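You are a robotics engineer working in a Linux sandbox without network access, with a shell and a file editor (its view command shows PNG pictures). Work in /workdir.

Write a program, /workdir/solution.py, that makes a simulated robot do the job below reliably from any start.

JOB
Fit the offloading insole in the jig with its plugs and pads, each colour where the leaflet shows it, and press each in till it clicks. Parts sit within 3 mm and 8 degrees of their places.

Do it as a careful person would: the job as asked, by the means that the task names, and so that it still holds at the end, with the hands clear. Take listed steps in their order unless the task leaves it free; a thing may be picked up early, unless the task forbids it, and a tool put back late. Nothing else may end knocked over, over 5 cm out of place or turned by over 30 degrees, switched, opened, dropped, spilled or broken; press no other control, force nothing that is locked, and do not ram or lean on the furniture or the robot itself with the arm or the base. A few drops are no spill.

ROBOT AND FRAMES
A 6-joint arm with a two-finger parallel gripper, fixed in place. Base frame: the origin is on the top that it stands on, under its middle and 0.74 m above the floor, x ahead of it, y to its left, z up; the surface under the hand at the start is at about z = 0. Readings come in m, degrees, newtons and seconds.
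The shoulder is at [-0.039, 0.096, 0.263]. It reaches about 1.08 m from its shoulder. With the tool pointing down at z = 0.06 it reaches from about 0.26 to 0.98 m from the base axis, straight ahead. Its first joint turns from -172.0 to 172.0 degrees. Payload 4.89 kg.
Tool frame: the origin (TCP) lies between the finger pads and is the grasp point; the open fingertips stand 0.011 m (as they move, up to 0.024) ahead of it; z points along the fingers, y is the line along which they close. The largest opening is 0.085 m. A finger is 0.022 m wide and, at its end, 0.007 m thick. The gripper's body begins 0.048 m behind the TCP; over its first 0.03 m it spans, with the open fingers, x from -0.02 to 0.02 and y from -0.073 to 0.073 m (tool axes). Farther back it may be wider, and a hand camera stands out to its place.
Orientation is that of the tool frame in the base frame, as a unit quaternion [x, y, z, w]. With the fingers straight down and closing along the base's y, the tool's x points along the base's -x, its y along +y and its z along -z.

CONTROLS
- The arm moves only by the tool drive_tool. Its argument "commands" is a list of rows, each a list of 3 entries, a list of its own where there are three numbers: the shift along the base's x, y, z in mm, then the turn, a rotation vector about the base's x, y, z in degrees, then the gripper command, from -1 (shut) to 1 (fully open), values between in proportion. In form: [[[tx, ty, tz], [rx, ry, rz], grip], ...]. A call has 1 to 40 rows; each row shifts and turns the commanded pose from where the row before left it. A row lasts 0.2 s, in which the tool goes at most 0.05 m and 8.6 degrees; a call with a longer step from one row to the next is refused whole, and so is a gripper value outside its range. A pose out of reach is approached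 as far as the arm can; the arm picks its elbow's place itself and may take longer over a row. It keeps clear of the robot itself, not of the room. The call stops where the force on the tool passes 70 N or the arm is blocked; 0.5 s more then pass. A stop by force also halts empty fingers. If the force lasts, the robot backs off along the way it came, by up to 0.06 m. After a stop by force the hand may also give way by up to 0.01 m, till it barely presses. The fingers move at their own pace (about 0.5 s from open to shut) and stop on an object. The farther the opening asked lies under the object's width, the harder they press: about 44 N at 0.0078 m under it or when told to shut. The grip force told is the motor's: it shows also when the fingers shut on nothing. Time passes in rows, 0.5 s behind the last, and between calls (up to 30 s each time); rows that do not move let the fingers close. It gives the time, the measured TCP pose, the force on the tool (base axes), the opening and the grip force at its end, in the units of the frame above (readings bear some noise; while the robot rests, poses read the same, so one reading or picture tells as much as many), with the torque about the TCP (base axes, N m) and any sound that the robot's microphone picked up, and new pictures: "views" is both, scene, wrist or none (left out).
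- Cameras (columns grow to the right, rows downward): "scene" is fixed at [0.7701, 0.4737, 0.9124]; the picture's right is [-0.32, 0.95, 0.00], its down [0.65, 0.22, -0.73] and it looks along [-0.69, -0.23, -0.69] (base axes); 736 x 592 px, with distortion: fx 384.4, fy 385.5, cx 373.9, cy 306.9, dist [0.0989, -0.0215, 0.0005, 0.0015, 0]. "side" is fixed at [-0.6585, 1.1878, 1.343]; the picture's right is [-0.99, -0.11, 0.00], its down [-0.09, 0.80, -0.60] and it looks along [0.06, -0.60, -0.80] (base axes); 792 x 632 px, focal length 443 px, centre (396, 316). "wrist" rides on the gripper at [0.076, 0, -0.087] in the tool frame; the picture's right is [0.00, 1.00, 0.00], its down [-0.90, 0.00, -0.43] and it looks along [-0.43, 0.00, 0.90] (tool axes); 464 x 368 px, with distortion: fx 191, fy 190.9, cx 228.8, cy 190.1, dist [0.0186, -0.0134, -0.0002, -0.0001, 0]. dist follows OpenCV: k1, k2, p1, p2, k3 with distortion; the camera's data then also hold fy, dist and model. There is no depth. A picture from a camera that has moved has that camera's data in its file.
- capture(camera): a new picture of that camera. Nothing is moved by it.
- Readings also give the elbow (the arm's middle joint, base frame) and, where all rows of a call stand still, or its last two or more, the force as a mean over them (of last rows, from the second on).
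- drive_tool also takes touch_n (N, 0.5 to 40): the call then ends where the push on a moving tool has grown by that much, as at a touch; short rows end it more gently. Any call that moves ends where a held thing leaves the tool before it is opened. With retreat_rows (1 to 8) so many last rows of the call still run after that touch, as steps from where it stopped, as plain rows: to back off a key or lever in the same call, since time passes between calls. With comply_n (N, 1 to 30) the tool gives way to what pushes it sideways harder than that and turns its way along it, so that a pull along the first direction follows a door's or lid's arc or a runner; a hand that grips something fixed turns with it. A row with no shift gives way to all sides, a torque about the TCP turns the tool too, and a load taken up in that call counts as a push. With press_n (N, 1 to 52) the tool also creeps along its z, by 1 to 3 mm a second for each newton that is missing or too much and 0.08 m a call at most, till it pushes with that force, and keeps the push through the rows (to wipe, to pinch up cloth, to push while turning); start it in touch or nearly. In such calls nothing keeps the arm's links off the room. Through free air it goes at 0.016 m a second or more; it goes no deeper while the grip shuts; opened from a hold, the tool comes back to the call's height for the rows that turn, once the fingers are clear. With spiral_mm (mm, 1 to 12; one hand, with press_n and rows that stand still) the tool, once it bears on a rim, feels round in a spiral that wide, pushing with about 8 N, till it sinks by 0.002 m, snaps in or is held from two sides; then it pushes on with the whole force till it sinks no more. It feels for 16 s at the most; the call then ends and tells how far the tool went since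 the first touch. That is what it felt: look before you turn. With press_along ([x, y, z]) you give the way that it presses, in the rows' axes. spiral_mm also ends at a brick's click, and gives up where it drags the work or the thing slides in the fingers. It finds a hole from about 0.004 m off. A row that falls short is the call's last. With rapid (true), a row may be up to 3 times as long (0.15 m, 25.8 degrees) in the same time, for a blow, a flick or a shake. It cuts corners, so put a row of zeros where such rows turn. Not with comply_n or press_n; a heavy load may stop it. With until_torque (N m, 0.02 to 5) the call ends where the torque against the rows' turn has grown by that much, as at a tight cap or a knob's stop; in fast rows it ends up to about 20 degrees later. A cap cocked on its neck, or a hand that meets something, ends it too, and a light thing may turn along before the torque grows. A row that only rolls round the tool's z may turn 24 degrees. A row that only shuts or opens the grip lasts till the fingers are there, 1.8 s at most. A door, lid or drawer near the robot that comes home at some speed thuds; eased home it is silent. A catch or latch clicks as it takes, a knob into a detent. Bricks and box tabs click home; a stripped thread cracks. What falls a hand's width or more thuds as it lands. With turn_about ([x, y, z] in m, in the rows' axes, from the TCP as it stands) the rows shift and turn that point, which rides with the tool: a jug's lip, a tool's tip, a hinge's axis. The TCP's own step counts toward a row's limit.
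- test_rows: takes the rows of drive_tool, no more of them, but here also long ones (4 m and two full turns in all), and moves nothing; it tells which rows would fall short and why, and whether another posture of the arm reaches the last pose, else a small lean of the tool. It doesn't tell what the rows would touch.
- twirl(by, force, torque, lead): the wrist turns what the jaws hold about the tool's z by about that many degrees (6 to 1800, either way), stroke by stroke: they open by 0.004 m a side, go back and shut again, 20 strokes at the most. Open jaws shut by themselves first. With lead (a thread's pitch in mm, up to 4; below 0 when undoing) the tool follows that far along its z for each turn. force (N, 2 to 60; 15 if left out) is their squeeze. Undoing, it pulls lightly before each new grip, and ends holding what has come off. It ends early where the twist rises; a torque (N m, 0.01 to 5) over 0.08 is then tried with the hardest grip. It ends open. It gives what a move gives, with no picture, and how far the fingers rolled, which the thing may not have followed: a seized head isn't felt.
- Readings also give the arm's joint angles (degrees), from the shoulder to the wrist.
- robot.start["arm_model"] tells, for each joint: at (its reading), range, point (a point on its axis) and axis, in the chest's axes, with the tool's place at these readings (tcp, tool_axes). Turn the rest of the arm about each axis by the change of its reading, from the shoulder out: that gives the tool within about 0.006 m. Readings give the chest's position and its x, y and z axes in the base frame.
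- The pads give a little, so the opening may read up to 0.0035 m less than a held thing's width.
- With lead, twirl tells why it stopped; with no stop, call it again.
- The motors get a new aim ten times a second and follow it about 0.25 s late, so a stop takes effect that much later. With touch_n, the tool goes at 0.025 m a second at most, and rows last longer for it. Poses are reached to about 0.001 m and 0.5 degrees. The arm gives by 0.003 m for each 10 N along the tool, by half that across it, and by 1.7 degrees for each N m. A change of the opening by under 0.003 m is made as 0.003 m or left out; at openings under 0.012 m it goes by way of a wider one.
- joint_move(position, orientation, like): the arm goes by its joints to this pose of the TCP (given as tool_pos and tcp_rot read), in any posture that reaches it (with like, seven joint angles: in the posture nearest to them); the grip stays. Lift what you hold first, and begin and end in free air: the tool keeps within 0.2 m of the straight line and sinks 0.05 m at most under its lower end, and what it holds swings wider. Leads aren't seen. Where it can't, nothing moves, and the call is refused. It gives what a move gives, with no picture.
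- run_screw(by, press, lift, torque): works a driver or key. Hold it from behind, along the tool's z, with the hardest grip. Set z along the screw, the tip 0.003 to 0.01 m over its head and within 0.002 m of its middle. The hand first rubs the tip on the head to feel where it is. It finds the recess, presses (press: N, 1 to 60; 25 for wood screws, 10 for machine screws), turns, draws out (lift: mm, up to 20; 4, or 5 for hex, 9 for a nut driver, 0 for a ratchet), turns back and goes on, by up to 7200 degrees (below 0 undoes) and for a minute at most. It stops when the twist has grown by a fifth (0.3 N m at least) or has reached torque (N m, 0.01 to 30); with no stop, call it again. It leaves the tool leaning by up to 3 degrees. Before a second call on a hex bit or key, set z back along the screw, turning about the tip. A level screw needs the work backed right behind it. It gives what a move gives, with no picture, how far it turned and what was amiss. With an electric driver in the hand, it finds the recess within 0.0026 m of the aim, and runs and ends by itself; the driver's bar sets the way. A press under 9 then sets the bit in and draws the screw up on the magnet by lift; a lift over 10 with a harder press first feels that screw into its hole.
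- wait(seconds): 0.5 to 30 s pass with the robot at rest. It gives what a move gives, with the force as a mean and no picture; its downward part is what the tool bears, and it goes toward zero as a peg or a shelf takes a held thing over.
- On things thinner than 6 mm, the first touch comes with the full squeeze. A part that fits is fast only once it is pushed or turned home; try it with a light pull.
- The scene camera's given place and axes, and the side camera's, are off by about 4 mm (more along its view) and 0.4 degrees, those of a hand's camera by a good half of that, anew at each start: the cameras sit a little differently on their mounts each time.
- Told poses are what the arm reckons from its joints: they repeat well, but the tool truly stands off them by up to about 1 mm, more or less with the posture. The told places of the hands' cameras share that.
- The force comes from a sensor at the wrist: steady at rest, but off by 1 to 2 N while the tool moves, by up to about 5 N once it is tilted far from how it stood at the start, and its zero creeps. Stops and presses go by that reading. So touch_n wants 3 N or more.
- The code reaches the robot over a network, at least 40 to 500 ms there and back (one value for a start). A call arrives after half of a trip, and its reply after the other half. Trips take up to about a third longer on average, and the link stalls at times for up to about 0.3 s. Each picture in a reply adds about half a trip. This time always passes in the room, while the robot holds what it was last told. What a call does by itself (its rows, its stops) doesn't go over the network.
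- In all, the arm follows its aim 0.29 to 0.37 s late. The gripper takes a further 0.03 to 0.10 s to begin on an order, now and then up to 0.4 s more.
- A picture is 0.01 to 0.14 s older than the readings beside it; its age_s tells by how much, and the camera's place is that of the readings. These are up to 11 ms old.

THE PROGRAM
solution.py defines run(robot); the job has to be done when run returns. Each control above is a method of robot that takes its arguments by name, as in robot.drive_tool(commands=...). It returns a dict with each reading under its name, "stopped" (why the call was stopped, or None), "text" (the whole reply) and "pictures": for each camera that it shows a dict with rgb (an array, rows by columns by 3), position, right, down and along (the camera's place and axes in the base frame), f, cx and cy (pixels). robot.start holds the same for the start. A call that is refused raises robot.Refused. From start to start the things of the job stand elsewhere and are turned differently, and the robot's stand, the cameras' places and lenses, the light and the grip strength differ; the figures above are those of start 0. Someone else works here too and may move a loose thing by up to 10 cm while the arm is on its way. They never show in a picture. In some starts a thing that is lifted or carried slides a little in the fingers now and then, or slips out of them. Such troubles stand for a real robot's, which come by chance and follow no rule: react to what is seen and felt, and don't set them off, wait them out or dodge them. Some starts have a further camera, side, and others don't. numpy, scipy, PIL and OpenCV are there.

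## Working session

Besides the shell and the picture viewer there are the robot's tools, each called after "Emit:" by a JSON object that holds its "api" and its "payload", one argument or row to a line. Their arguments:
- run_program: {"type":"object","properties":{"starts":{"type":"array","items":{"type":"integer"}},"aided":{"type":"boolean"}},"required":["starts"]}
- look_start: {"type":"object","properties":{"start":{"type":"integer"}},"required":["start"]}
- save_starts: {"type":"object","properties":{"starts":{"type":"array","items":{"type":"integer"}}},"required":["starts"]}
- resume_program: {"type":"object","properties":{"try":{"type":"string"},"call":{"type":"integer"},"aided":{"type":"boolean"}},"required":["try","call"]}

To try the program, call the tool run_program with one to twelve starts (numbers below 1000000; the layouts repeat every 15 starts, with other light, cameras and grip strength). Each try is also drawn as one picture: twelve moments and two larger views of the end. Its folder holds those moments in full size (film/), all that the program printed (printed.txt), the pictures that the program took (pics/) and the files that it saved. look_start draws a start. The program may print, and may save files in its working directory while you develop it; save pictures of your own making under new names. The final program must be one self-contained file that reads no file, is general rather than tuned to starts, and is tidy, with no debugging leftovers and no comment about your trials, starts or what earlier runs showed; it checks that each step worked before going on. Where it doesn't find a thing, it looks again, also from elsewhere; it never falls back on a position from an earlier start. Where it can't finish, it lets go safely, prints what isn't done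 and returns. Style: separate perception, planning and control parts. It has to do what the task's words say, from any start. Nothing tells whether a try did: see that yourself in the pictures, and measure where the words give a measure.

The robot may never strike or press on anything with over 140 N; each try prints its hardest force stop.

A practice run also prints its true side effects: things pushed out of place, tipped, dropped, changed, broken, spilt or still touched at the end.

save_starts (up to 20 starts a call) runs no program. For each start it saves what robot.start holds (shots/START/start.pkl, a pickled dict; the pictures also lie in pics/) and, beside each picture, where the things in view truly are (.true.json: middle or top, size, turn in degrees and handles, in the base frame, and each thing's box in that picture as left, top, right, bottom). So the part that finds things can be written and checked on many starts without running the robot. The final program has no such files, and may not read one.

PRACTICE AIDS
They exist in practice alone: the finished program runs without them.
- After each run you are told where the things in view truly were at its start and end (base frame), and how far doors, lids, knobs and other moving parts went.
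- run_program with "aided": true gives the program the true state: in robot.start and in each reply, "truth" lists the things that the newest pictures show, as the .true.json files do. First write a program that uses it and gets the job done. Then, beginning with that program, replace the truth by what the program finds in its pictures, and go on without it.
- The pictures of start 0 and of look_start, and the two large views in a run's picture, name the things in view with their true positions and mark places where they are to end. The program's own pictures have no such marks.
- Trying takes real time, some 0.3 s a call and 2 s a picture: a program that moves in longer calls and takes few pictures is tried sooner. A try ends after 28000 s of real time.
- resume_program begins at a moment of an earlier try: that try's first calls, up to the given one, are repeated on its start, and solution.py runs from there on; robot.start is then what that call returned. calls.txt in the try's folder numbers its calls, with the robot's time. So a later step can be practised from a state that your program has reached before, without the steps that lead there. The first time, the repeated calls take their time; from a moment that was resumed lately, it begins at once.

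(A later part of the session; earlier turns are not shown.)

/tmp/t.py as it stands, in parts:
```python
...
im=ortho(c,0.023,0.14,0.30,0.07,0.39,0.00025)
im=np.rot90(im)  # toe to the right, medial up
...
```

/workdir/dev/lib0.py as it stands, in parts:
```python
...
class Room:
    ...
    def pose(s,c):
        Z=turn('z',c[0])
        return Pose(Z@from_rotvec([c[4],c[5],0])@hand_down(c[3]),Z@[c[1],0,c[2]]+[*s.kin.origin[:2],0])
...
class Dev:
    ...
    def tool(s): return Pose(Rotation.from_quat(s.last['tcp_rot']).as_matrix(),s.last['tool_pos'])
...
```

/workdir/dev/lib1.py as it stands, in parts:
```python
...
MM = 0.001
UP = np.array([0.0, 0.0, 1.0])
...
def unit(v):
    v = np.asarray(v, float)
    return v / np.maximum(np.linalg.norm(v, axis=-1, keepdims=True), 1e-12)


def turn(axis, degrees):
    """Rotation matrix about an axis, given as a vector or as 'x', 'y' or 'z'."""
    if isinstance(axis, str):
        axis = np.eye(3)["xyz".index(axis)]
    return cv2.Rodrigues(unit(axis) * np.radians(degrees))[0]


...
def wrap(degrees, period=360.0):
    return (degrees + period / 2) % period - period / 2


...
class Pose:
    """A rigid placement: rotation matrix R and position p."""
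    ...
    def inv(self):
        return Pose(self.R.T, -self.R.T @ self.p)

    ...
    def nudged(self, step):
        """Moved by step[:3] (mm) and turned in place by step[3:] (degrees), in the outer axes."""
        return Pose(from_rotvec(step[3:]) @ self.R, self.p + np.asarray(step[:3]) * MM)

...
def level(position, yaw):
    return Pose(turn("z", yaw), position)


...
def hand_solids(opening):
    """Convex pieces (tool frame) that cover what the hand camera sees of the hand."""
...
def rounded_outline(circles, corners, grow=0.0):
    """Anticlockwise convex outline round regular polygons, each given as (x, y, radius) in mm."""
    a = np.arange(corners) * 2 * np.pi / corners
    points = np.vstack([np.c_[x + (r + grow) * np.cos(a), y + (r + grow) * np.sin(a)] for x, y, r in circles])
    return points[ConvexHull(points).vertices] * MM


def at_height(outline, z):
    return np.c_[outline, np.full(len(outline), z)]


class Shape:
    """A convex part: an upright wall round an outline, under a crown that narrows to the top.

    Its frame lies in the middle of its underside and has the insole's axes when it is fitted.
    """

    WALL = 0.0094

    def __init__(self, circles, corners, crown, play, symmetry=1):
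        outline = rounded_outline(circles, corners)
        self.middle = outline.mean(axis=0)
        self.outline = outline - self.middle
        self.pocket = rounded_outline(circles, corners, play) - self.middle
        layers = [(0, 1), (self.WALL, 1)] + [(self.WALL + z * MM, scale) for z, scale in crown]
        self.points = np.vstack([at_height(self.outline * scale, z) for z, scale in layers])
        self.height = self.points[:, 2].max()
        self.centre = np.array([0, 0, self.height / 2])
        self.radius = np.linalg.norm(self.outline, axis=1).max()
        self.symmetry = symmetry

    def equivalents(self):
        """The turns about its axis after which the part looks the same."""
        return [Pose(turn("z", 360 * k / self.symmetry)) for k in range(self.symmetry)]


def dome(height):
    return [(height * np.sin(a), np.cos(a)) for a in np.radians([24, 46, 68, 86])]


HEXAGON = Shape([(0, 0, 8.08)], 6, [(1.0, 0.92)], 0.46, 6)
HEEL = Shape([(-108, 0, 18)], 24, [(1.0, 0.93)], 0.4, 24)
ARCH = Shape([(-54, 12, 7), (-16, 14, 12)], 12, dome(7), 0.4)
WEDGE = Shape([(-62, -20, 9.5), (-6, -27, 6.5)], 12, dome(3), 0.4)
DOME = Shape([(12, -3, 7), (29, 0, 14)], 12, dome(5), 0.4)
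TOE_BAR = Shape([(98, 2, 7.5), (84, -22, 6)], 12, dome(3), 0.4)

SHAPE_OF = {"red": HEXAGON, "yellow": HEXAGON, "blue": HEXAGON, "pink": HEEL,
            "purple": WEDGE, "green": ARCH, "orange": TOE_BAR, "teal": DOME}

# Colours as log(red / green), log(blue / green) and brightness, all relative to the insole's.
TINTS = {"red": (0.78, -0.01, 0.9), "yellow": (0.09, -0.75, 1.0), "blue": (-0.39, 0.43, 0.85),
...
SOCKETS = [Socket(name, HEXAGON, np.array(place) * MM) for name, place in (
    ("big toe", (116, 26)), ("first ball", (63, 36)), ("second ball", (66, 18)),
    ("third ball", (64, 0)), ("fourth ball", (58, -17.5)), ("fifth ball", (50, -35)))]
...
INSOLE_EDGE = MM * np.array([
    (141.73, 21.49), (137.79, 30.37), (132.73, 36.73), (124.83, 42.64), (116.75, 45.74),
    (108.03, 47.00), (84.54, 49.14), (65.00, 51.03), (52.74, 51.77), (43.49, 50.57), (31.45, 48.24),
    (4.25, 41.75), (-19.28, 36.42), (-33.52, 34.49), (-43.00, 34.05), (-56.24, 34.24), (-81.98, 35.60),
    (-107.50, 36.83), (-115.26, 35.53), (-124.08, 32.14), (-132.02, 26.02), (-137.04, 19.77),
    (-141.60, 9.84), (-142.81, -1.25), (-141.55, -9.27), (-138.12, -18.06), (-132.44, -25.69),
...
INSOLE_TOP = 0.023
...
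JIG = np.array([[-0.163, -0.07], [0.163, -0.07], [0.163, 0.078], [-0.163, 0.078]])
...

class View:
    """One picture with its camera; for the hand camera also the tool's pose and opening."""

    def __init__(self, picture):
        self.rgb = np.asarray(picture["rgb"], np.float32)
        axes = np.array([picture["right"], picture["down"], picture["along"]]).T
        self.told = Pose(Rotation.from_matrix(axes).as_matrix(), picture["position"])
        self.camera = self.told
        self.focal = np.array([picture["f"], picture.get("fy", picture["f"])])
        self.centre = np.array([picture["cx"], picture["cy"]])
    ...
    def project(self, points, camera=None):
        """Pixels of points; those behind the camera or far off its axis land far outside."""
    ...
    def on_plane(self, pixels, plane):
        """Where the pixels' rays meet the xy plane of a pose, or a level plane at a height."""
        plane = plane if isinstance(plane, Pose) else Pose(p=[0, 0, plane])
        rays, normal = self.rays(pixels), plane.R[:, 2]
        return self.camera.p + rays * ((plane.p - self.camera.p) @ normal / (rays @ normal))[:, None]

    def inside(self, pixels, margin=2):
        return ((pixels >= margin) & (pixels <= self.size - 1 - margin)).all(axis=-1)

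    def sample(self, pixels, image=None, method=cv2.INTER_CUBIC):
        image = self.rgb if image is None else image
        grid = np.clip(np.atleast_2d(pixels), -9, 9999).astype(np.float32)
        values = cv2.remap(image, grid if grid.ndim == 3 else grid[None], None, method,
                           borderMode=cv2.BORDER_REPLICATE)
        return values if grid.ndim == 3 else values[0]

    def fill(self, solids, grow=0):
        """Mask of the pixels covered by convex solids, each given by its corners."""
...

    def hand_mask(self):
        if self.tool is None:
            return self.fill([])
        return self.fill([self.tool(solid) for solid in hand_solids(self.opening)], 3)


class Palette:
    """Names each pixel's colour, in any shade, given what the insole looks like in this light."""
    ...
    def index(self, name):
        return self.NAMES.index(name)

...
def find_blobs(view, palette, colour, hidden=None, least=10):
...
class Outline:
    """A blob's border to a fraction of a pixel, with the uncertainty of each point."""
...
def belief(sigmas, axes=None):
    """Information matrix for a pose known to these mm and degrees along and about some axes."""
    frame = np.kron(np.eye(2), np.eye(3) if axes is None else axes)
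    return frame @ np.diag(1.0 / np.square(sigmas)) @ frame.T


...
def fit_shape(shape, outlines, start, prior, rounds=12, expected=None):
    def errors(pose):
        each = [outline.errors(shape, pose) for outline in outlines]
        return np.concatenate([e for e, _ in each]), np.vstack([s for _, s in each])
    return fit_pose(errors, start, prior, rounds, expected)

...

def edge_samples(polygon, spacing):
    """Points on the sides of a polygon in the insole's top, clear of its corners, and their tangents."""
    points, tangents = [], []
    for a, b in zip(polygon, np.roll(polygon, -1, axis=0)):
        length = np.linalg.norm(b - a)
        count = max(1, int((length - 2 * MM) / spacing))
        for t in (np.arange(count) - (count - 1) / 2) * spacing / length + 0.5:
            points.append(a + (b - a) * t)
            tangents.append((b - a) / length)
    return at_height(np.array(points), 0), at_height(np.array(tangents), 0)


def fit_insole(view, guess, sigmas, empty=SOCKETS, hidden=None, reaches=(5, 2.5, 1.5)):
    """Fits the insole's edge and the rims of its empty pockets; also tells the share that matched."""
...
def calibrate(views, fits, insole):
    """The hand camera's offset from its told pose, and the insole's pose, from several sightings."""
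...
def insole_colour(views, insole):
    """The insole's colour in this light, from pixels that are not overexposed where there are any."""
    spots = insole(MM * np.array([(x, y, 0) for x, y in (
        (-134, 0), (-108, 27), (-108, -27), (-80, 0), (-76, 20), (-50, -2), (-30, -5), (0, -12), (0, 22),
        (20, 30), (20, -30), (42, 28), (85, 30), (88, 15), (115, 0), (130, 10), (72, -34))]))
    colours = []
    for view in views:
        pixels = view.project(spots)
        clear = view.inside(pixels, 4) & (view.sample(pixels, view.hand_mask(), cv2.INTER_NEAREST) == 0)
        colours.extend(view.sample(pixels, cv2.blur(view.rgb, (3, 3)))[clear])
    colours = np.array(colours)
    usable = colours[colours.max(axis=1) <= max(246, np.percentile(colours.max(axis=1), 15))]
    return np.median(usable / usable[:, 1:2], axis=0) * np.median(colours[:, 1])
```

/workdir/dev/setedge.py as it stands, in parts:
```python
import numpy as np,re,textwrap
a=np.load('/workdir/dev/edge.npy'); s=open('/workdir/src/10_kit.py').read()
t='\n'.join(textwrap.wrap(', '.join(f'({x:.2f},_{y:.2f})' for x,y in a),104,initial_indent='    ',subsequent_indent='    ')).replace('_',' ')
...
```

View /workdir/runs/006_start14/film.png

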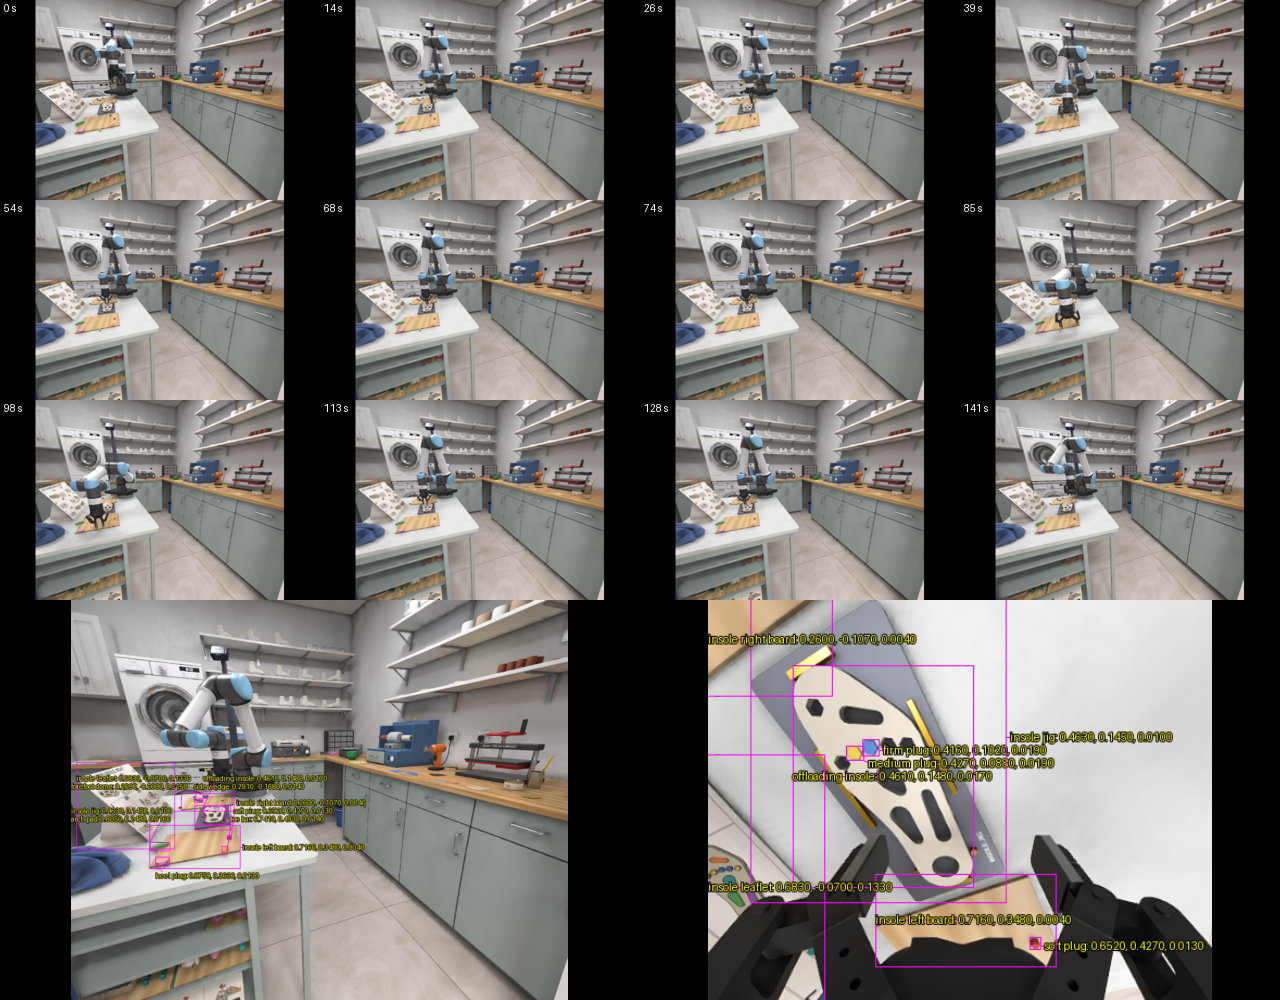

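```bash
cd /workdir && python - <<'E'
import re
s=open('src/10_kit.py').read()
a=s.index('class Shape:'); b=s.index('SHAPE_OF =')
new='''class Shape:
    """A convex part: a lead-in chamfer, an upright wall, and on top a narrow bevel or a crown.

    Its frame lies in the middle of its underside and has the insole's axes when it is fitted.
    """

    LEAD_IN, WALL_TOP, BEVEL = 1.1 * MM, 10 * MM, 0.5 * MM
    WAIST = (LEAD_IN + WALL_TOP) / 2

    def __init__(self, circles, corners, crown=0, symmetry=1):
        self.middle = rounded_outline(circles, corners).mean(axis=0)
        ring = lambda grow: rounded_outline(circles, corners, grow / MM / np.cos(np.pi / corners)) - self.middle
        self.outline, self.pocket = ring(0), ring(0.4 * MM)
        layers = [(ring(-self.LEAD_IN), 0), (self.outline, self.LEAD_IN), (self.outline, self.WALL_TOP)]
        if crown:
            layers += [(self.outline * np.cos(a), self.WALL_TOP + crown * MM * np.sin(a))
                       for a in np.radians([24, 46, 68, 86])]
        else:
            layers += [(ring(-self.BEVEL), self.WALL_TOP + self.BEVEL)]
        self.points = np.vstack([at_height(*layer) for layer in layers])
        self.flat_top = not crown
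        self.height = self.points[:, 2].max()
        self.centre = np.array([0, 0, self.WAIST])
        self.radius = np.linalg.norm(self.outline, axis=1).max()
        self.area = ConvexHull(self.outline).volume
        self.symmetry = symmetry

    def equivalents(self):
        """The turns about its axis after which the part looks the same."""
        return [Pose(turn("z", 360 * k / self.symmetry)) for k in range(self.symmetry)]

    def about_centre(self, R, centre):
        """The pose that has these axes and puts the middle of the wall at a point."""
        return Pose(R, centre - R @ self.centre)

    def overturned(self, pose):
        return self.about_centre(pose.R @ turn("x", 180), pose(self.centre))


HEXAGON = Shape([(0, 0, 8.08)], 6, symmetry=6)
HEEL = Shape([(-108, 0, 18)], 24, symmetry=24)
ARCH = Shape([(-54, 12, 7), (-16, 14, 12)], 12, crown=7)
WEDGE = Shape([(-62, -20, 9.5), (-6, -27, 6.5)], 12, crown=3)
DOME = Shape([(12, -3, 7), (29, 0, 14)], 12, crown=5)
TOE_BAR = Shape([(98, 2, 7.5), (84, -22, 6)], 12, crown=3)

'''
open('src/10_kit.py','w').write(s[:a]+new+s[b:])
E
cat src/[012]*.py > dev/lib1.py
cat > dev/prof.py <<'E'
from lib1 import *
import pickle,copy
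np.set_printoptions(precision=2,suppress=True,linewidth=250)
MOUNT = Pose(Rotation.from_matrix(np.array([[0, 1, 0], [-0.9026, 0, -0.4305], [-0.4305, 0, 0.9026]]).T).as_matrix(), [0.0758, -0.0006, -0.0856])
log=pickle.load(open('runs/004_start10/log.pkl','rb')); pal=Palette([197,198,188])
FIX=MOUNT.inv()@MOUNT.nudged([.66,.96,-2.73,.05,-.02,.12])
for name,col,idx in[('soft plug','red',range(40,47)),('heel plug','pink',range(22,29)),('arch pad','green',range(13,20)),('toe bar','orange',range(31,38)),('forefoot dome','teal',range(48,54)),('side wedge','purple',range(53,59))]:
    sh=SHAPE_OF[col]; O=[]
    t=min([t for t in log[idx[-2]]['truth'] if t['name']==name],key=lambda t:np.linalg.norm(t['centre']-log[idx[-2]]['p']))
    for i in idx:
        v=View(log[i]['pic']); v.camera=v.told@FIX; uv=v.project(t['centre'])
        B=[b for b in find_blobs(v,pal,col) if np.linalg.norm(b.pixel-uv)<25 and b.pixel[1]<212]
        if B: O.append(Outline(max(B,key=lambda b:b.area)))
    f=fit_shape(sh,O,level([*t['centre'][:2],.008],t['yaw']),belief([20,20,20,20,20,30]),30)
    print(name,len(O),f.pose.p/MM,f.pose.yaw,f.pose.tilt,t['yaw'],t['foot_top_z'],f.misfit)
log=pickle.load(open('runs/006_start14/log.pkl','rb'))
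FIX=MOUNT.inv()@MOUNT.nudged([-1.45,-0.6,-3.49,0.28,-0.21,-0.12])
def view(i):
    v=View(log[i]['pic']); v.camera=v.told@FIX; return v
I=level([.46006,.14771,.02292],-134.944)
pal=Palette(insole_colour([view(i) for i in range(4)],I)); sh=HEXAGON
for col,c,idx,P in[('blue',[.609,.341,.013],range(13,18),level([.60919,.34091,.008],0)),('yellow',[.818,.464,.005],range(26,30),level([.81804,.46374,0],-13))]:
    O=[]
    for i in idx:
        v=view(i); O.append(Outline(min(find_blobs(v,pal,col),key=lambda b:np.linalg.norm(b.pixel-v.project(c)))))
    f=fit_shape(sh,O,P,belief([20,20,20,20,20,30]),30); print(col,f.pose.p/MM,f.pose.tilt,f.misfit)
    for o in O[-2:]:
        v=o.view; P=fit_shape(sh,[o],f.pose,belief([1,1,1,.5,.5,1])).pose
        for a,b in zip(sh.outline,np.roll(sh.outline,-1,0)):
            rim=at_height(np.linspace(a,b,12)[2:-2],sh.WALL_TOP); out=np.r_[unit([b[1]-a[1],a[0]-b[0]]),0]
            px=v.project(P(rim)); tg=unit(px[-1]-px[0]); n=np.array([-tg[1],tg[0]])
            n*=np.sign((v.project(P(rim-out*MM))-px).mean(0)@n)
            w=[(v.project(P(rim+(UP-out)*d))-px).mean(0)@n for d in(sh.BEVEL,sh.LEAD_IN)]
            u=np.arange(-3,8.1,.5)
            pr=v.sample(px[:,None]+u[None,:,None]*n).mean(0).mean(1)
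            print(np.array(w),(pr-pr[-1]).round().astype(int))
E
python dev/prof.py
```

```text
soft plug 7 [240.68 601.79   7.51] 95.763781241356 2.0215376800091756 96.0 [0.008, 0.019] 0.59878439865749
heel plug 7 [376.74 605.75   7.52] 41.6709157596369 0.25114121112217763 41.0 [0.008, 0.019] 0.6033504846113338
arch pad 4 [359.55 515.61   7.58] -88.15728105248864 0.36545170458744025 -88.0 [0.008, 0.025] 0.6971464550008742
toe bar 7 [213.47 670.86   7.47] -128.79257482455273 0.2661714045660208 -129.0 [0.008, 0.021] 1.1392227750328423
forefoot dome 6 [379.93   4.21   7.82] 77.49600784774148 0.561666872527862 78.0 [0.008, 0.023] 0.6356529055041422
side wedge 6 [ 315.22 -221.87    7.79] -15.638877010217353 0.5917417196656254 -16.0 [0.008, 0.021] 0.643400474843974
blue [609.13 340.88   8.27] 0.9629557130388062 0.6535859953659127
[1.71 3.77] [ -6  -7  -7  -6  -7  -9 -12 -14 -13  -9  -4  -1   0   0  -1  -1  -1  -1  -1  -1   0   0   0]
[2.59 5.69] [-58 -58 -57 -53 -44 -31 -19 -13 -10  -9  -7  -4  -2  -1   0   0   0   0   0   0   0   0   0]
[2.06 4.54] [-62 -64 -65 -65 -60 -50 -36 -26 -19 -15 -10  -6  -3  -2  -1  -2  -2  -2  -1  -1  -1   0   0]
[1.16 2.57] [-11 -12 -12 -11 -11 -15 -20 -23 -20 -13  -5  -1   1   0   0   0  -1  -1  -1  -1  -1   0   0]
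[0.74 1.64] [10 11 12 13 14 10  4 -2 -5 -3  0  1  2  2  1  1  1  1  1  0  0  0  0]
[0.92 2.04] [ 5  4  5  6  7  6  3 -1 -3 -2 -1  0  1  1  1  1  1  1  1  0  0  0  0]
[0.93 2.07] [-13 -13 -13 -11 -11 -12 -13 -13 -10  -5   0   1   1   1   1   1   1   0   0   1   1   0   0]
[1.73 3.83] [-13 -13 -14 -15 -17 -16 -13  -9  -5  -3  -1   0   0   0   0   0   0   0   0   0   0   0   0]
[2.58 5.67] [-62 -62 -61 -58 -51 -40 -29 -21 -17 -14 -10  -5  -1   1   1   1   1   0   0   0   0   0   0]
[2.05 4.52] [-64 -64 -65 -64 -62 -56 -48 -41 -35 -27 -16  -7  -1   0   0   0  -1  -1  -1  -1  -1   0   0]
[1.12 2.49] [-13 -13 -13 -12 -11 -11 -12 -13 -11  -6  -3  -1   0   0   0   0   0   0   0   0   0   0   0]
[0.71 1.59] [-15 -14 -14 -13 -10  -7  -5  -3  -2  -2  -2  -1  -1  -1   0   0   0   0  -1  -1   0   0   0]
yellow [818.14 463.58  -0.59] 2.37435931269908 0.6632132511241297
[1.36 3.  ] [ 15  14  13  11   8   4  -2  -7 -12 -14 -14 -10  -5   0   2   2   2   1   1   1   0   0   0]
[2.24 4.92] [-67 -67 -66 -63 -55 -40 -26 -16 -13 -14 -16 -17 -17 -15 -10  -5   0   1   1   0   0   0   0]
[2.08 4.57] [-85 -87 -88 -86 -77 -60 -43 -33 -29 -29 -31 -32 -28 -20 -10  -2   2   2   1   0   0   0   0]
[1.24 2.75] [ -2  -3  -4  -5  -9 -16 -25 -33 -38 -37 -28 -13  -1   4   4   3   1   0   0   0   0   0   0]
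[0.8  1.78] [17 15 13 11  9  8  9  9  7  5  4  3  2  2  2  2  2  1  1  1  0  0  0]
[0.82 1.83] [33 33 32 31 29 27 24 18 13  8  4  2  2  2  2  1  2  1  1  1  0  0  0]
[0.74 1.65] [ 4  3  2  0 -1 -1 -1  0 -1 -1 -1  0  0  0 -1 -1 -1 -1 -1  0  0  0  0]
[1.33 2.94] [  1   0  -2  -5  -7  -8  -9 -10 -12 -14 -11  -7  -2   0   2   1   1   1   0   0   0   0   0]
[2.25 4.94] [-77 -76 -72 -62 -44 -26 -14 -11 -12 -13 -14 -14 -12  -8  -3   1   2   1   1   0   0   0   0]
[2.11 4.63] [-79 -79 -76 -68 -55 -42 -33 -30 -31 -32 -33 -31 -23 -12  -3   1   2   1   0   0   0   0   0]
[1.25 2.77] [-30 -33 -35 -37 -36 -29 -19 -13 -12 -12 -10  -6  -2   1   1   1   1   1   0   0   0   0   0]
[0.73 1.63] [ -4  -4  -4  -5  -7  -9 -11 -12 -11  -8  -3   0   0   0   0   0   0   0   0   0   0   0   0]
```

```bash
cd /workdir && sed -i 's/LEAD_IN, WALL_TOP, BEVEL = 1.1 \* MM/LEAD_IN, WALL_TOP, BEVEL = 1 * MM/' src/10_kit.py && python - <<'E'
s=open('/workdir/src/20_see.py').read()
s=s.replace('''    def hand_mask(self):
        if self.tool is None:
            return self.fill([])
        return self.fill([self.tool(solid) for solid in hand_solids(self.opening)], 3)
''','''    def hand_mask(self, grow=3):
        if self.tool is None:
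            return self.fill([])
        return self.fill([self.tool(solid) for solid in hand_solids(self.opening)], grow)

    def look_up(self, points, image, method=cv2.INTER_NEAREST):
        """An image's values where points appear, and whether each is in sight beside the hand."""
        pixels = self.project(points)
        in_sight = self.inside(pixels) & (self.sample(pixels, self.hand_mask(), cv2.INTER_NEAREST) == 0)
        return self.sample(pixels, image, method), in_sight
''')
s=s.replace('''class View:
''','''def raster(low, high, cell, z=0.0):
    """A level grid of points, rows along y and columns along x."""
    x, y = np.meshgrid(np.arange(low[0], high[0], cell), np.arange(low[1], high[1], cell))
    return np.stack([x, y, np.full_like(x, z)], -1)


def paint(canvas, polygon, low, cell, value):
    """Fills a polygon, given in metres, on the image of a raster."""
    cv2.fillPoly(canvas, [np.round((polygon[:, :2] - low) / cell * 16).astype(np.int32)], value, shift=4)


class View:
''')
open('/workdir/src/20_see.py','w').write(s)
s=open('/workdir/src/24_insole.py').read()
s=s.replace('''def edge_samples(''','''def search_insole(view, around=(0.25, 0.0), reach=0.9, cell=4 * MM):
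    """The best match of the insole on its jig anywhere round a point: its score and its pose."""
    grid = raster(np.subtract(around, reach), np.add(around, reach), cell, INSOLE_TOP)
    shade, in_sight = view.look_up(grid, np.log(cv2.GaussianBlur(view.rgb[..., 0], (0, 0), 0.6) + 10), cv2.INTER_LINEAR)
    if not in_sight.any():
        return 0.0, Pose()
    shade = cv2.GaussianBlur(np.where(in_sight, shade - np.median(shade[in_sight]), 0), (0, 0), 0.7)
    half = int(0.2 / cell)
    fine = np.zeros((8 * half + 1,) * 2, np.float32)
    for polygon, value in [(JIG * [1.06, 1.15], 3), (JIG, 2), (INSOLE_EDGE, 3)] + [(s.rim, 1.2) for s in SOCKETS]:
        paint(fine, polygon, -half * cell, cell / 4, value)
    area, pattern = (cv2.GaussianBlur(layer, (0, 0), 3)[::4, ::4] for layer in (np.float32(fine > 0), fine))
    pattern = pattern - area * pattern.sum() / area.sum()
    best = (0.0, Pose())
    for yaw in range(0, 360, 5):
        spin = cv2.getRotationMatrix2D((half, half), -yaw, 1)
        weights, template = (cv2.warpAffine(layer, spin, area.shape) for layer in (area, pattern))
        total, squares = (cv2.filter2D(layer, -1, weights) for layer in (shade, shade * shade))
        spread = np.maximum(squares - total * total / area.sum(), 0) + 0.01 * area.sum()
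        score = cv2.filter2D(shade, -1, template) / np.sqrt(spread * (pattern * pattern).sum())
        at = np.unravel_index(score.argmax(), score.shape)
        if score[at] > best[0]:
            best = (float(score[at]), level(grid[at], yaw))
    return best


def edge_samples(''',1)
a=s.index('    colours = []\n    for view in views:'); b=s.index('    usable =')
s=s[:a]+'''    samples = [view.look_up(spots, cv2.blur(view.rgb, (3, 3))) for view in views]
    colours = np.vstack([values[in_sight] for values, in_sight in samples])
'''+s[b:]
open('/workdir/src/24_insole.py','w').write(s)
E
cat src/[012]*.py > dev/lib1.py
cat > dev/t_search.py <<'E'
from lib1 import *
import pickle,glob,json,time
np.set_printoptions(precision=3,suppress=True,linewidth=220)
def truth(s):
    tr={}
    for f in glob.glob(f'shots/{s}/**/*.true.json',recursive=True):
        j=json.load(open(f)); j=j if isinstance(j,list) else j.get('things',j)
        for t in j: tr[t['name']]=t
    return tr
S=sorted(int(p.split('/')[1]) for p in glob.glob('shots/*/start.pkl'))
for s in S:
    d=pickle.load(open(f'shots/{s}/start.pkl','rb')); t=[truth(k).get('offloading insole') for k in S if k%15==s%15]; t=[x for x in t if x]
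    out=[]; t0=time.time()
    for n,p in d['pictures'].items():
        v=View(p)
        if n=='wrist': v.tool=Pose(Rotation.from_quat(d['tcp_rot']).as_matrix(),d['tool_pos']); v.opening=.085
        sc,P=search_insole(v)
        out.append(f"{n} {sc:.2f} "+(f"err {np.linalg.norm(P.p[:2]-t[0]['centre'][:2])*1000:5.0f} {wrap(P.yaw-t[0]['yaw']):5.0f}" if t else f"{P.p[:2]} {P.yaw:.0f}"))
    print(s,' | '.join(out),round(time.time()-t0,1))
E
python dev/t_search.py
```

```text
0 scene 0.61 err     6     0 | wrist 0.74 err     2     0 | side 0.58 err     8     0 4.2
1 scene 0.59 [0.218 0.232] -90 | wrist 0.23 [0.782 0.012] 95 | side 0.55 [0.234 0.22 ] -90 3.9
2 scene 0.75 [0.222 0.448] -90 | wrist 0.43 [0.21  0.424] -90 | side 0.47 [0.226 0.432] -90 3.9
3 scene 0.45 err     8     0 | wrist 0.38 err     4     0 | side 0.74 err     1     0 4.3
4 scene 0.73 err     2     0 | wrist 0.83 err     7     0 | side 0.64 err     2     0 4.0
5 scene 0.65 [0.118 0.568] -135 | wrist 0.23 [0.61  0.372] -135 | side 0.67 [0.106 0.576] -135 3.8
6 scene 0.63 [ 0.482 -0.224] 180 | wrist 0.32 [ 0.474 -0.236] 180 | side 0.72 [ 0.478 -0.224] 180 3.8
7 scene 0.68 err     5     0 | wrist 0.79 err     8     0 | side 0.72 err     1     0 3.7
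8 scene 0.64 err     9     0 | wrist 0.37 err     5     0 | side 0.70 err     5     0 3.7
9 scene 0.66 [ 0.486 -0.236] 180 | wrist 0.54 [ 0.478 -0.208] 180 | side 0.82 [ 0.474 -0.236] 180 3.7
10 scene 0.77 err    18     0 | wrist 0.67 err     2     0 | side 0.42 err     4     0 3.7
11 scene 0.65 err    17     0 | wrist 0.80 err     3     0 | side 0.68 err     3     0 3.7
12 scene 0.74 err    10     0 | wrist 0.73 err     6     0 | side 0.64 err     9     0 3.9
13 scene 0.56 [0.398 0.076] -135 | wrist 0.25 [0.39  0.072] -135 | side 0.36 [0.386 0.076] -130 3.9
14 scene 0.58 err    16     0 | wrist 0.75 err     7     0 | side 0.32 err     8     0 3.9
15 scene 0.74 err     2     0 | wrist 0.66 err     4     0 | side 0.58 err     6     0 3.8
19 scene 0.79 err     7     0 | wrist 0.69 err     4     0 | side 0.66 err     8     0 3.8
22 scene 0.64 err    11     0 | wrist 0.74 err     3     0 | side 0.67 err     5     0 3.8
25 scene 0.78 err     8     0 | wrist 0.56 err     2     0 | side 0.29 err   936    10 3.8
26 scene 0.63 err    17     0 | wrist 0.24 err   386     0 | side 0.77 err     8     0 4.0
27 scene 0.60 err     4     0 | wrist 0.49 err     9     0 | side 0.54 err    22     0 4.1
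29 scene 0.69 err     2     0 | wrist 0.79 err     4     0 | side 0.73 err     6     0 4.0
30 scene 0.72 err    15     0 | wrist 0.65 err     4     0 | side 0.30 err     7     0 3.9
34 scene 0.71 err    14     0 | wrist 0.48 err    13     0 | side 0.77 err     4     0 4.0
37 scene 0.56 err    21     0 | wrist 0.50 err     1     0 | side 0.48 err     5     0 3.8
40 scene 0.72 err     2     0 | wrist 0.25 err   643     0 | side 0.57 err     4     0 3.8
41 scene 0.65 err     9     0 | wrist 0.54 err     4     0 | side 0.49 err     1     0 4.0
42 scene 0.75 err     7     0 | wrist 0.75 err     4     0 | side 0.47 err     4     0 3.8
44 scene 0.59 err     4     0 | wrist 0.71 err     4     0 | side 0.29 err   677   -90 3.8
45 scene 0.66 err     7     0 | wrist 0.75 err     7     0 | side 0.67 err    14     0 3.8
49 scene 0.64 err     4     0 | wrist 0.82 err     7     0 | side 0.69 err     5     0 3.9
52 scene 0.72 err    13     0 | wrist 0.80 err     1     0 | side 0.44 err     6     0 3.8
55 scene 0.73 err     8     0 | wrist 0.63 err     2     0 | side 0.34 err    10     0 3.9
56 scene 0.67 err     6     0 | wrist 0.43 err     5     0 | side 0.73 err     4     0 3.7
57 scene 0.55 err    15     0 | wrist 0.66 err    14     0 | side 0.35 err     2     0 3.8
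```

```bash
cd /workdir && cat > dev/t_leaf.py <<'E'
from lib1 import *
import pickle
np.set_printoptions(precision=2,suppress=True,linewidth=220)
log=pickle.load(open('runs/003_start0/log.pkl','rb'))
def view(i):
    v=View(log[i]['pic']); v.tool=Pose(log[i]['R'],log[i]['p']); v.opening=.085; return v
V=[view(i) for i in(6,7,8)]
sc,I=search_insole(V[0]); F=[fit_insole(v,I,[5,5,5,1,1,3],hidden=v.hand_mask(),reaches=(8,5,2.5,1.5)) for v in V]; print(sc,[f[1] for f in F])
fix,I=calibrate(V,[f[0] for f in F],I); print(fix.p/MM,I.p,I.yaw)
for v in V: v.camera=v.told@fix
pal=Palette(insole_colour(V,I))
t=[t for t in log[0]['truth'] if 'leaflet' in t['name']][0]; print(t)
L=level([*t['centre'][:2],0],t['yaw']); print((I.inv()@L).p,(I.inv()@L).yaw)
SHEET=Pose(turn('x',53.9),[0,-.0965,0]); ims=[]
for i in(0,3,4):
    v=view(i); v.camera=v.told@fix
    g=raster([-.23,-.02],[.23,.2],.4*MM); im=v.sample(v.project((L@SHEET)(g))); ims.append(im[::-1])
    for col in SHAPE_OF:
        for b in find_blobs(v,pal,col,v.hand_mask(),5):
            q=(L@SHEET).inv()(v.on_plane([b.pixel],L@SHEET))[0]/MM
            if 0<q[1]<100 and -80<q[0]<210: print(i,col,q[:2],b.area)
cv2.imwrite('pics/v.png',np.vstack(ims)[...,::-1])
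E
python dev/t_leaf.py
```

```text
0.6913986802101135 [0.9804878048780488, 0.9864603481624759, 0.9916492693110647]
[ 0.12  0.76 -3.57] [0.22 0.23 0.02] -89.97864872421965
{'name': 'insole leaflet', 'centre': [0.537, 0.215, 0.133], 'size': [0.42, 0.193, 0.265], 'yaw': -90.0, 'tilt': 0, 'foot_top_z': [0.0, 0.265]}
[ 0.01  0.31 -0.02] -0.021351275780351966
0 pink [92.43 48.15] 72.0
0 pink [-45.63  61.49] 58.0
0 purple [122.54  38.61] 44.0
0 purple [-15.08  48.52] 21.0
0 purple [-24.2   50.89] 9.0
0 green [127.79  53.73] 66.0
0 green [-9.95 60.66] 51.0
0 orange [180.2   44.78] 14.0
0 teal [150.91  47.99] 30.0
0 teal [13.04 52.99] 22.0
0 teal [-78.28  88.  ] 37.0
3 red [54.21 56.38] 16.0
3 red [193.93  59.08] 19.0
3 red [171.05  63.38] 22.0
3 red [31.61 63.36] 21.0
3 yellow [161.91  33.19] 15.0
3 yellow [19.69 38.99] 16.0
3 yellow [171.51  55.42] 15.0
3 yellow [31.63 56.99] 18.0
3 blue [166.2   40.46] 9.0
3 blue [24.94 45.2 ] 9.0
3 pink [93.43 47.74] 197.0
3 pink [-47.35  61.58] 169.0
3 purple [123.85  38.3 ] 176.0
3 purple [-18.37  49.06] 140.0
3 green [128.53  53.58] 184.0
3 green [-11.43  61.38] 167.0
3 orange [181.82  44.54] 72.0
3 orange [40.71 46.26] 72.0
3 teal [152.67  47.67] 106.0
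3 teal [12.28 52.87] 92.0
4 red [48.45 56.56] 22.0
4 red [188.64  58.87] 22.0
4 red [165.42  63.4 ] 22.0
4 red [25.44 63.01] 19.0
4 yellow [158.52  32.92] 22.0
4 yellow [15.56 39.05] 15.0
4 yellow [166.43  55.81] 15.0
4 yellow [26.36 57.  ] 18.0
4 blue [162.49  40.48] 9.0
4 blue [165.42  48.14] 9.0
4 pink [88.69 47.9 ] 205.0
4 pink [-53.19  61.25] 154.0
4 purple [119.43  38.28] 163.0
4 purple [-23.02  48.97] 137.0
4 green [123.42  53.65] 175.0
4 green [-17.46  61.26] 165.0
4 orange [177.6   44.36] 82.0
4 orange [35.61 45.81] 77.0
4 teal [148.19  47.81] 102.0
4 teal [ 6.98 52.88] 92.0[ WARN:0@2.628] global loadsave.cpp:1063 imwrite_ Unsupported depth image for selected encoder is fallbacked to CV_8U.
```

View /workdir/pics/v.png

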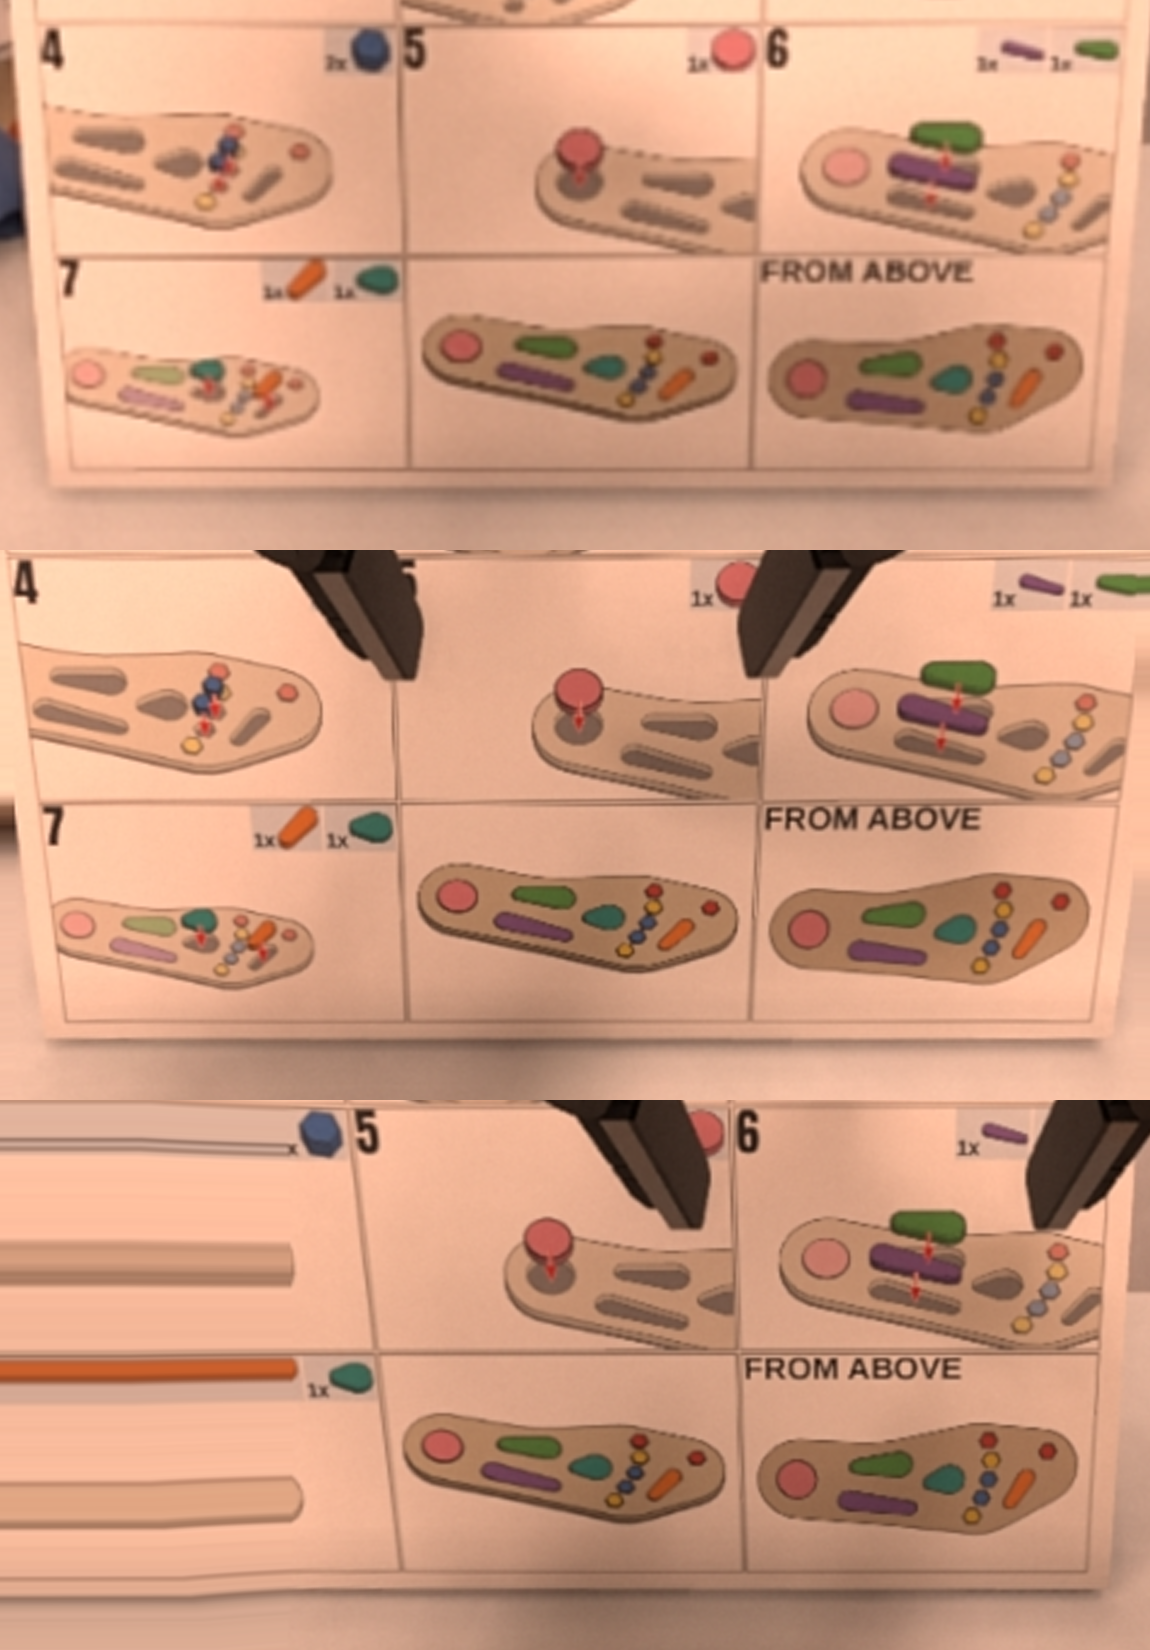

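```bash
cd /workdir && cat >> dev/t_leaf.py <<'E'
print('----')
obs=[]
for i in range(6):
    v=view(i); v.camera=v.told@fix
    for col in('pink','purple','green','orange','teal','red','blue'):
        for b in find_blobs(v,pal,col,None,12):
            if v.sample(b.hull,v.hand_mask(),cv2.INTER_NEAREST).any() or not v.inside(b.hull,3).all(): continue
            obs.append((i,col,v,b.pixel))
def pts(x):
    S=L@Pose(turn('z',x[2])@turn('x',x[1]),[0,x[0]*MM,0]); return S,np.array([S.inv()(v.on_plane([p],S))[0]/MM for i,c,v,p in obs])
x=np.array([-100,60,0.])
for it,lim in enumerate((10,5,2.5)):
    q=pts(x)[1]
    pairs=[(a,b) for a in range(len(obs)) for b in range(a) if obs[a][0]!=obs[b][0] and obs[a][1]==obs[b][1] and np.linalg.norm(q[a]-q[b])<lim and abs(q[a][0])<210 and 0<q[a][1]<330]
    A,B=np.array(pairs).T
    s=least_squares(lambda x:(lambda q:(q[A]-q[B])[:,:2].ravel())(pts(x)[1]),x,loss='cauchy',f_scale=.3); x=s.x; print(x,len(pairs),np.median(np.abs(s.fun)))
S,q=pts(x)
for o,p in sorted(zip(obs,q),key=lambda z:(z[0][1],round(z[1][0]/20))):
    if 0<p[1]<80 and -80<p[0]<210: print(o[0],o[1],p[:2])
ims=[]
v=view(0); v.camera=v.told@fix
g=raster([-.23,-.02],[.23,.33],.5*MM); im=v.sample(v.project(S(g))).clip(0,255).astype(np.uint8)
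cv2.rectangle(im,(40,40),(880,40+600),(0,255,0),1)
cv2.imwrite('pics/v.png',im[::-1,:,::-1])
E
python dev/t_leaf.py | sed -n '/----/,$p'
```

```text
----
[-98.39  60.18   0.09] 225 0.37061636559029054
[-98.39  60.18   0.09] 222 0.3664506328560009
[-98.39  60.17   0.09] 218 0.36220549506993294
1 green [-10.95  66.15]
2 green [-10.98  65.12]
3 green [-10.86  65.39]
4 green [-11.18  65.26]
5 green [-11.09  65.55]
0 green [-9.6  65.12]
0 green [124.48  57.87]
2 green [123.36  57.39]
3 green [123.25  57.43]
4 green [123.16  57.49]
1 orange [38.69 51.44]
2 orange [39.14 49.77]
3 orange [39.21 50.2 ]
4 orange [38.64 49.74]
5 orange [38.91 49.97]
0 orange [176.17  48.63]
2 orange [175.06  48.02]
3 orange [175.39  48.26]
4 orange [175.47  48.06]
0 pink [-44.2   66.01]
1 pink [-44.94  66.52]
2 pink [-44.76  65.34]
3 pink [-45.07  65.64]
4 pink [-45.19  65.3 ]
5 pink [-44.7   65.83]
1 pink [88.56 53.16]
2 pink [89.97 51.48]
3 pink [89.9  51.62]
4 pink [89.77 51.77]
5 pink [89.77 52.12]
0 pink [90.22 52.21]
0 purple [-14.66  52.76]
1 purple [-18.53  54.54]
2 purple [-17.67  53.19]
3 purple [-17.61  53.11]
4 purple [-17.48  53.01]
5 purple [-16.96  53.22]
0 purple [120.06  42.35]
3 purple [119.88  42.01]
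4 purple [119.36  41.97]
4 red [29.78 66.93]
5 red [29.92 67.4 ]
2 red [30.31 67.19]
3 red [30.13 67.29]
2 red [51.61 60.27]
3 red [51.89 60.33]
4 red [51.43 60.5 ]
5 red [51.51 60.68]
2 red [162.8   67.55]
3 red [163.09  67.13]
4 red [163.17  67.14]
2 red [185.47  62.86]
3 red [185.42  62.83]
4 red [185.52  62.61]
0 teal [12.73 57.28]
1 teal [10.99 58.06]
2 teal [11.89 56.77]
3 teal [11.8  56.89]
4 teal [11.56 56.89]
5 teal [11.83 57.07]
0 teal [147.34  51.96]
2 teal [146.89  51.58]
3 teal [146.96  51.46]
4 teal [147.02  51.59][ WARN:0@2.699] global loadsave.cpp:1063 imwrite_ Unsupported depth image for selected encoder is fallbacked to CV_8U.
```

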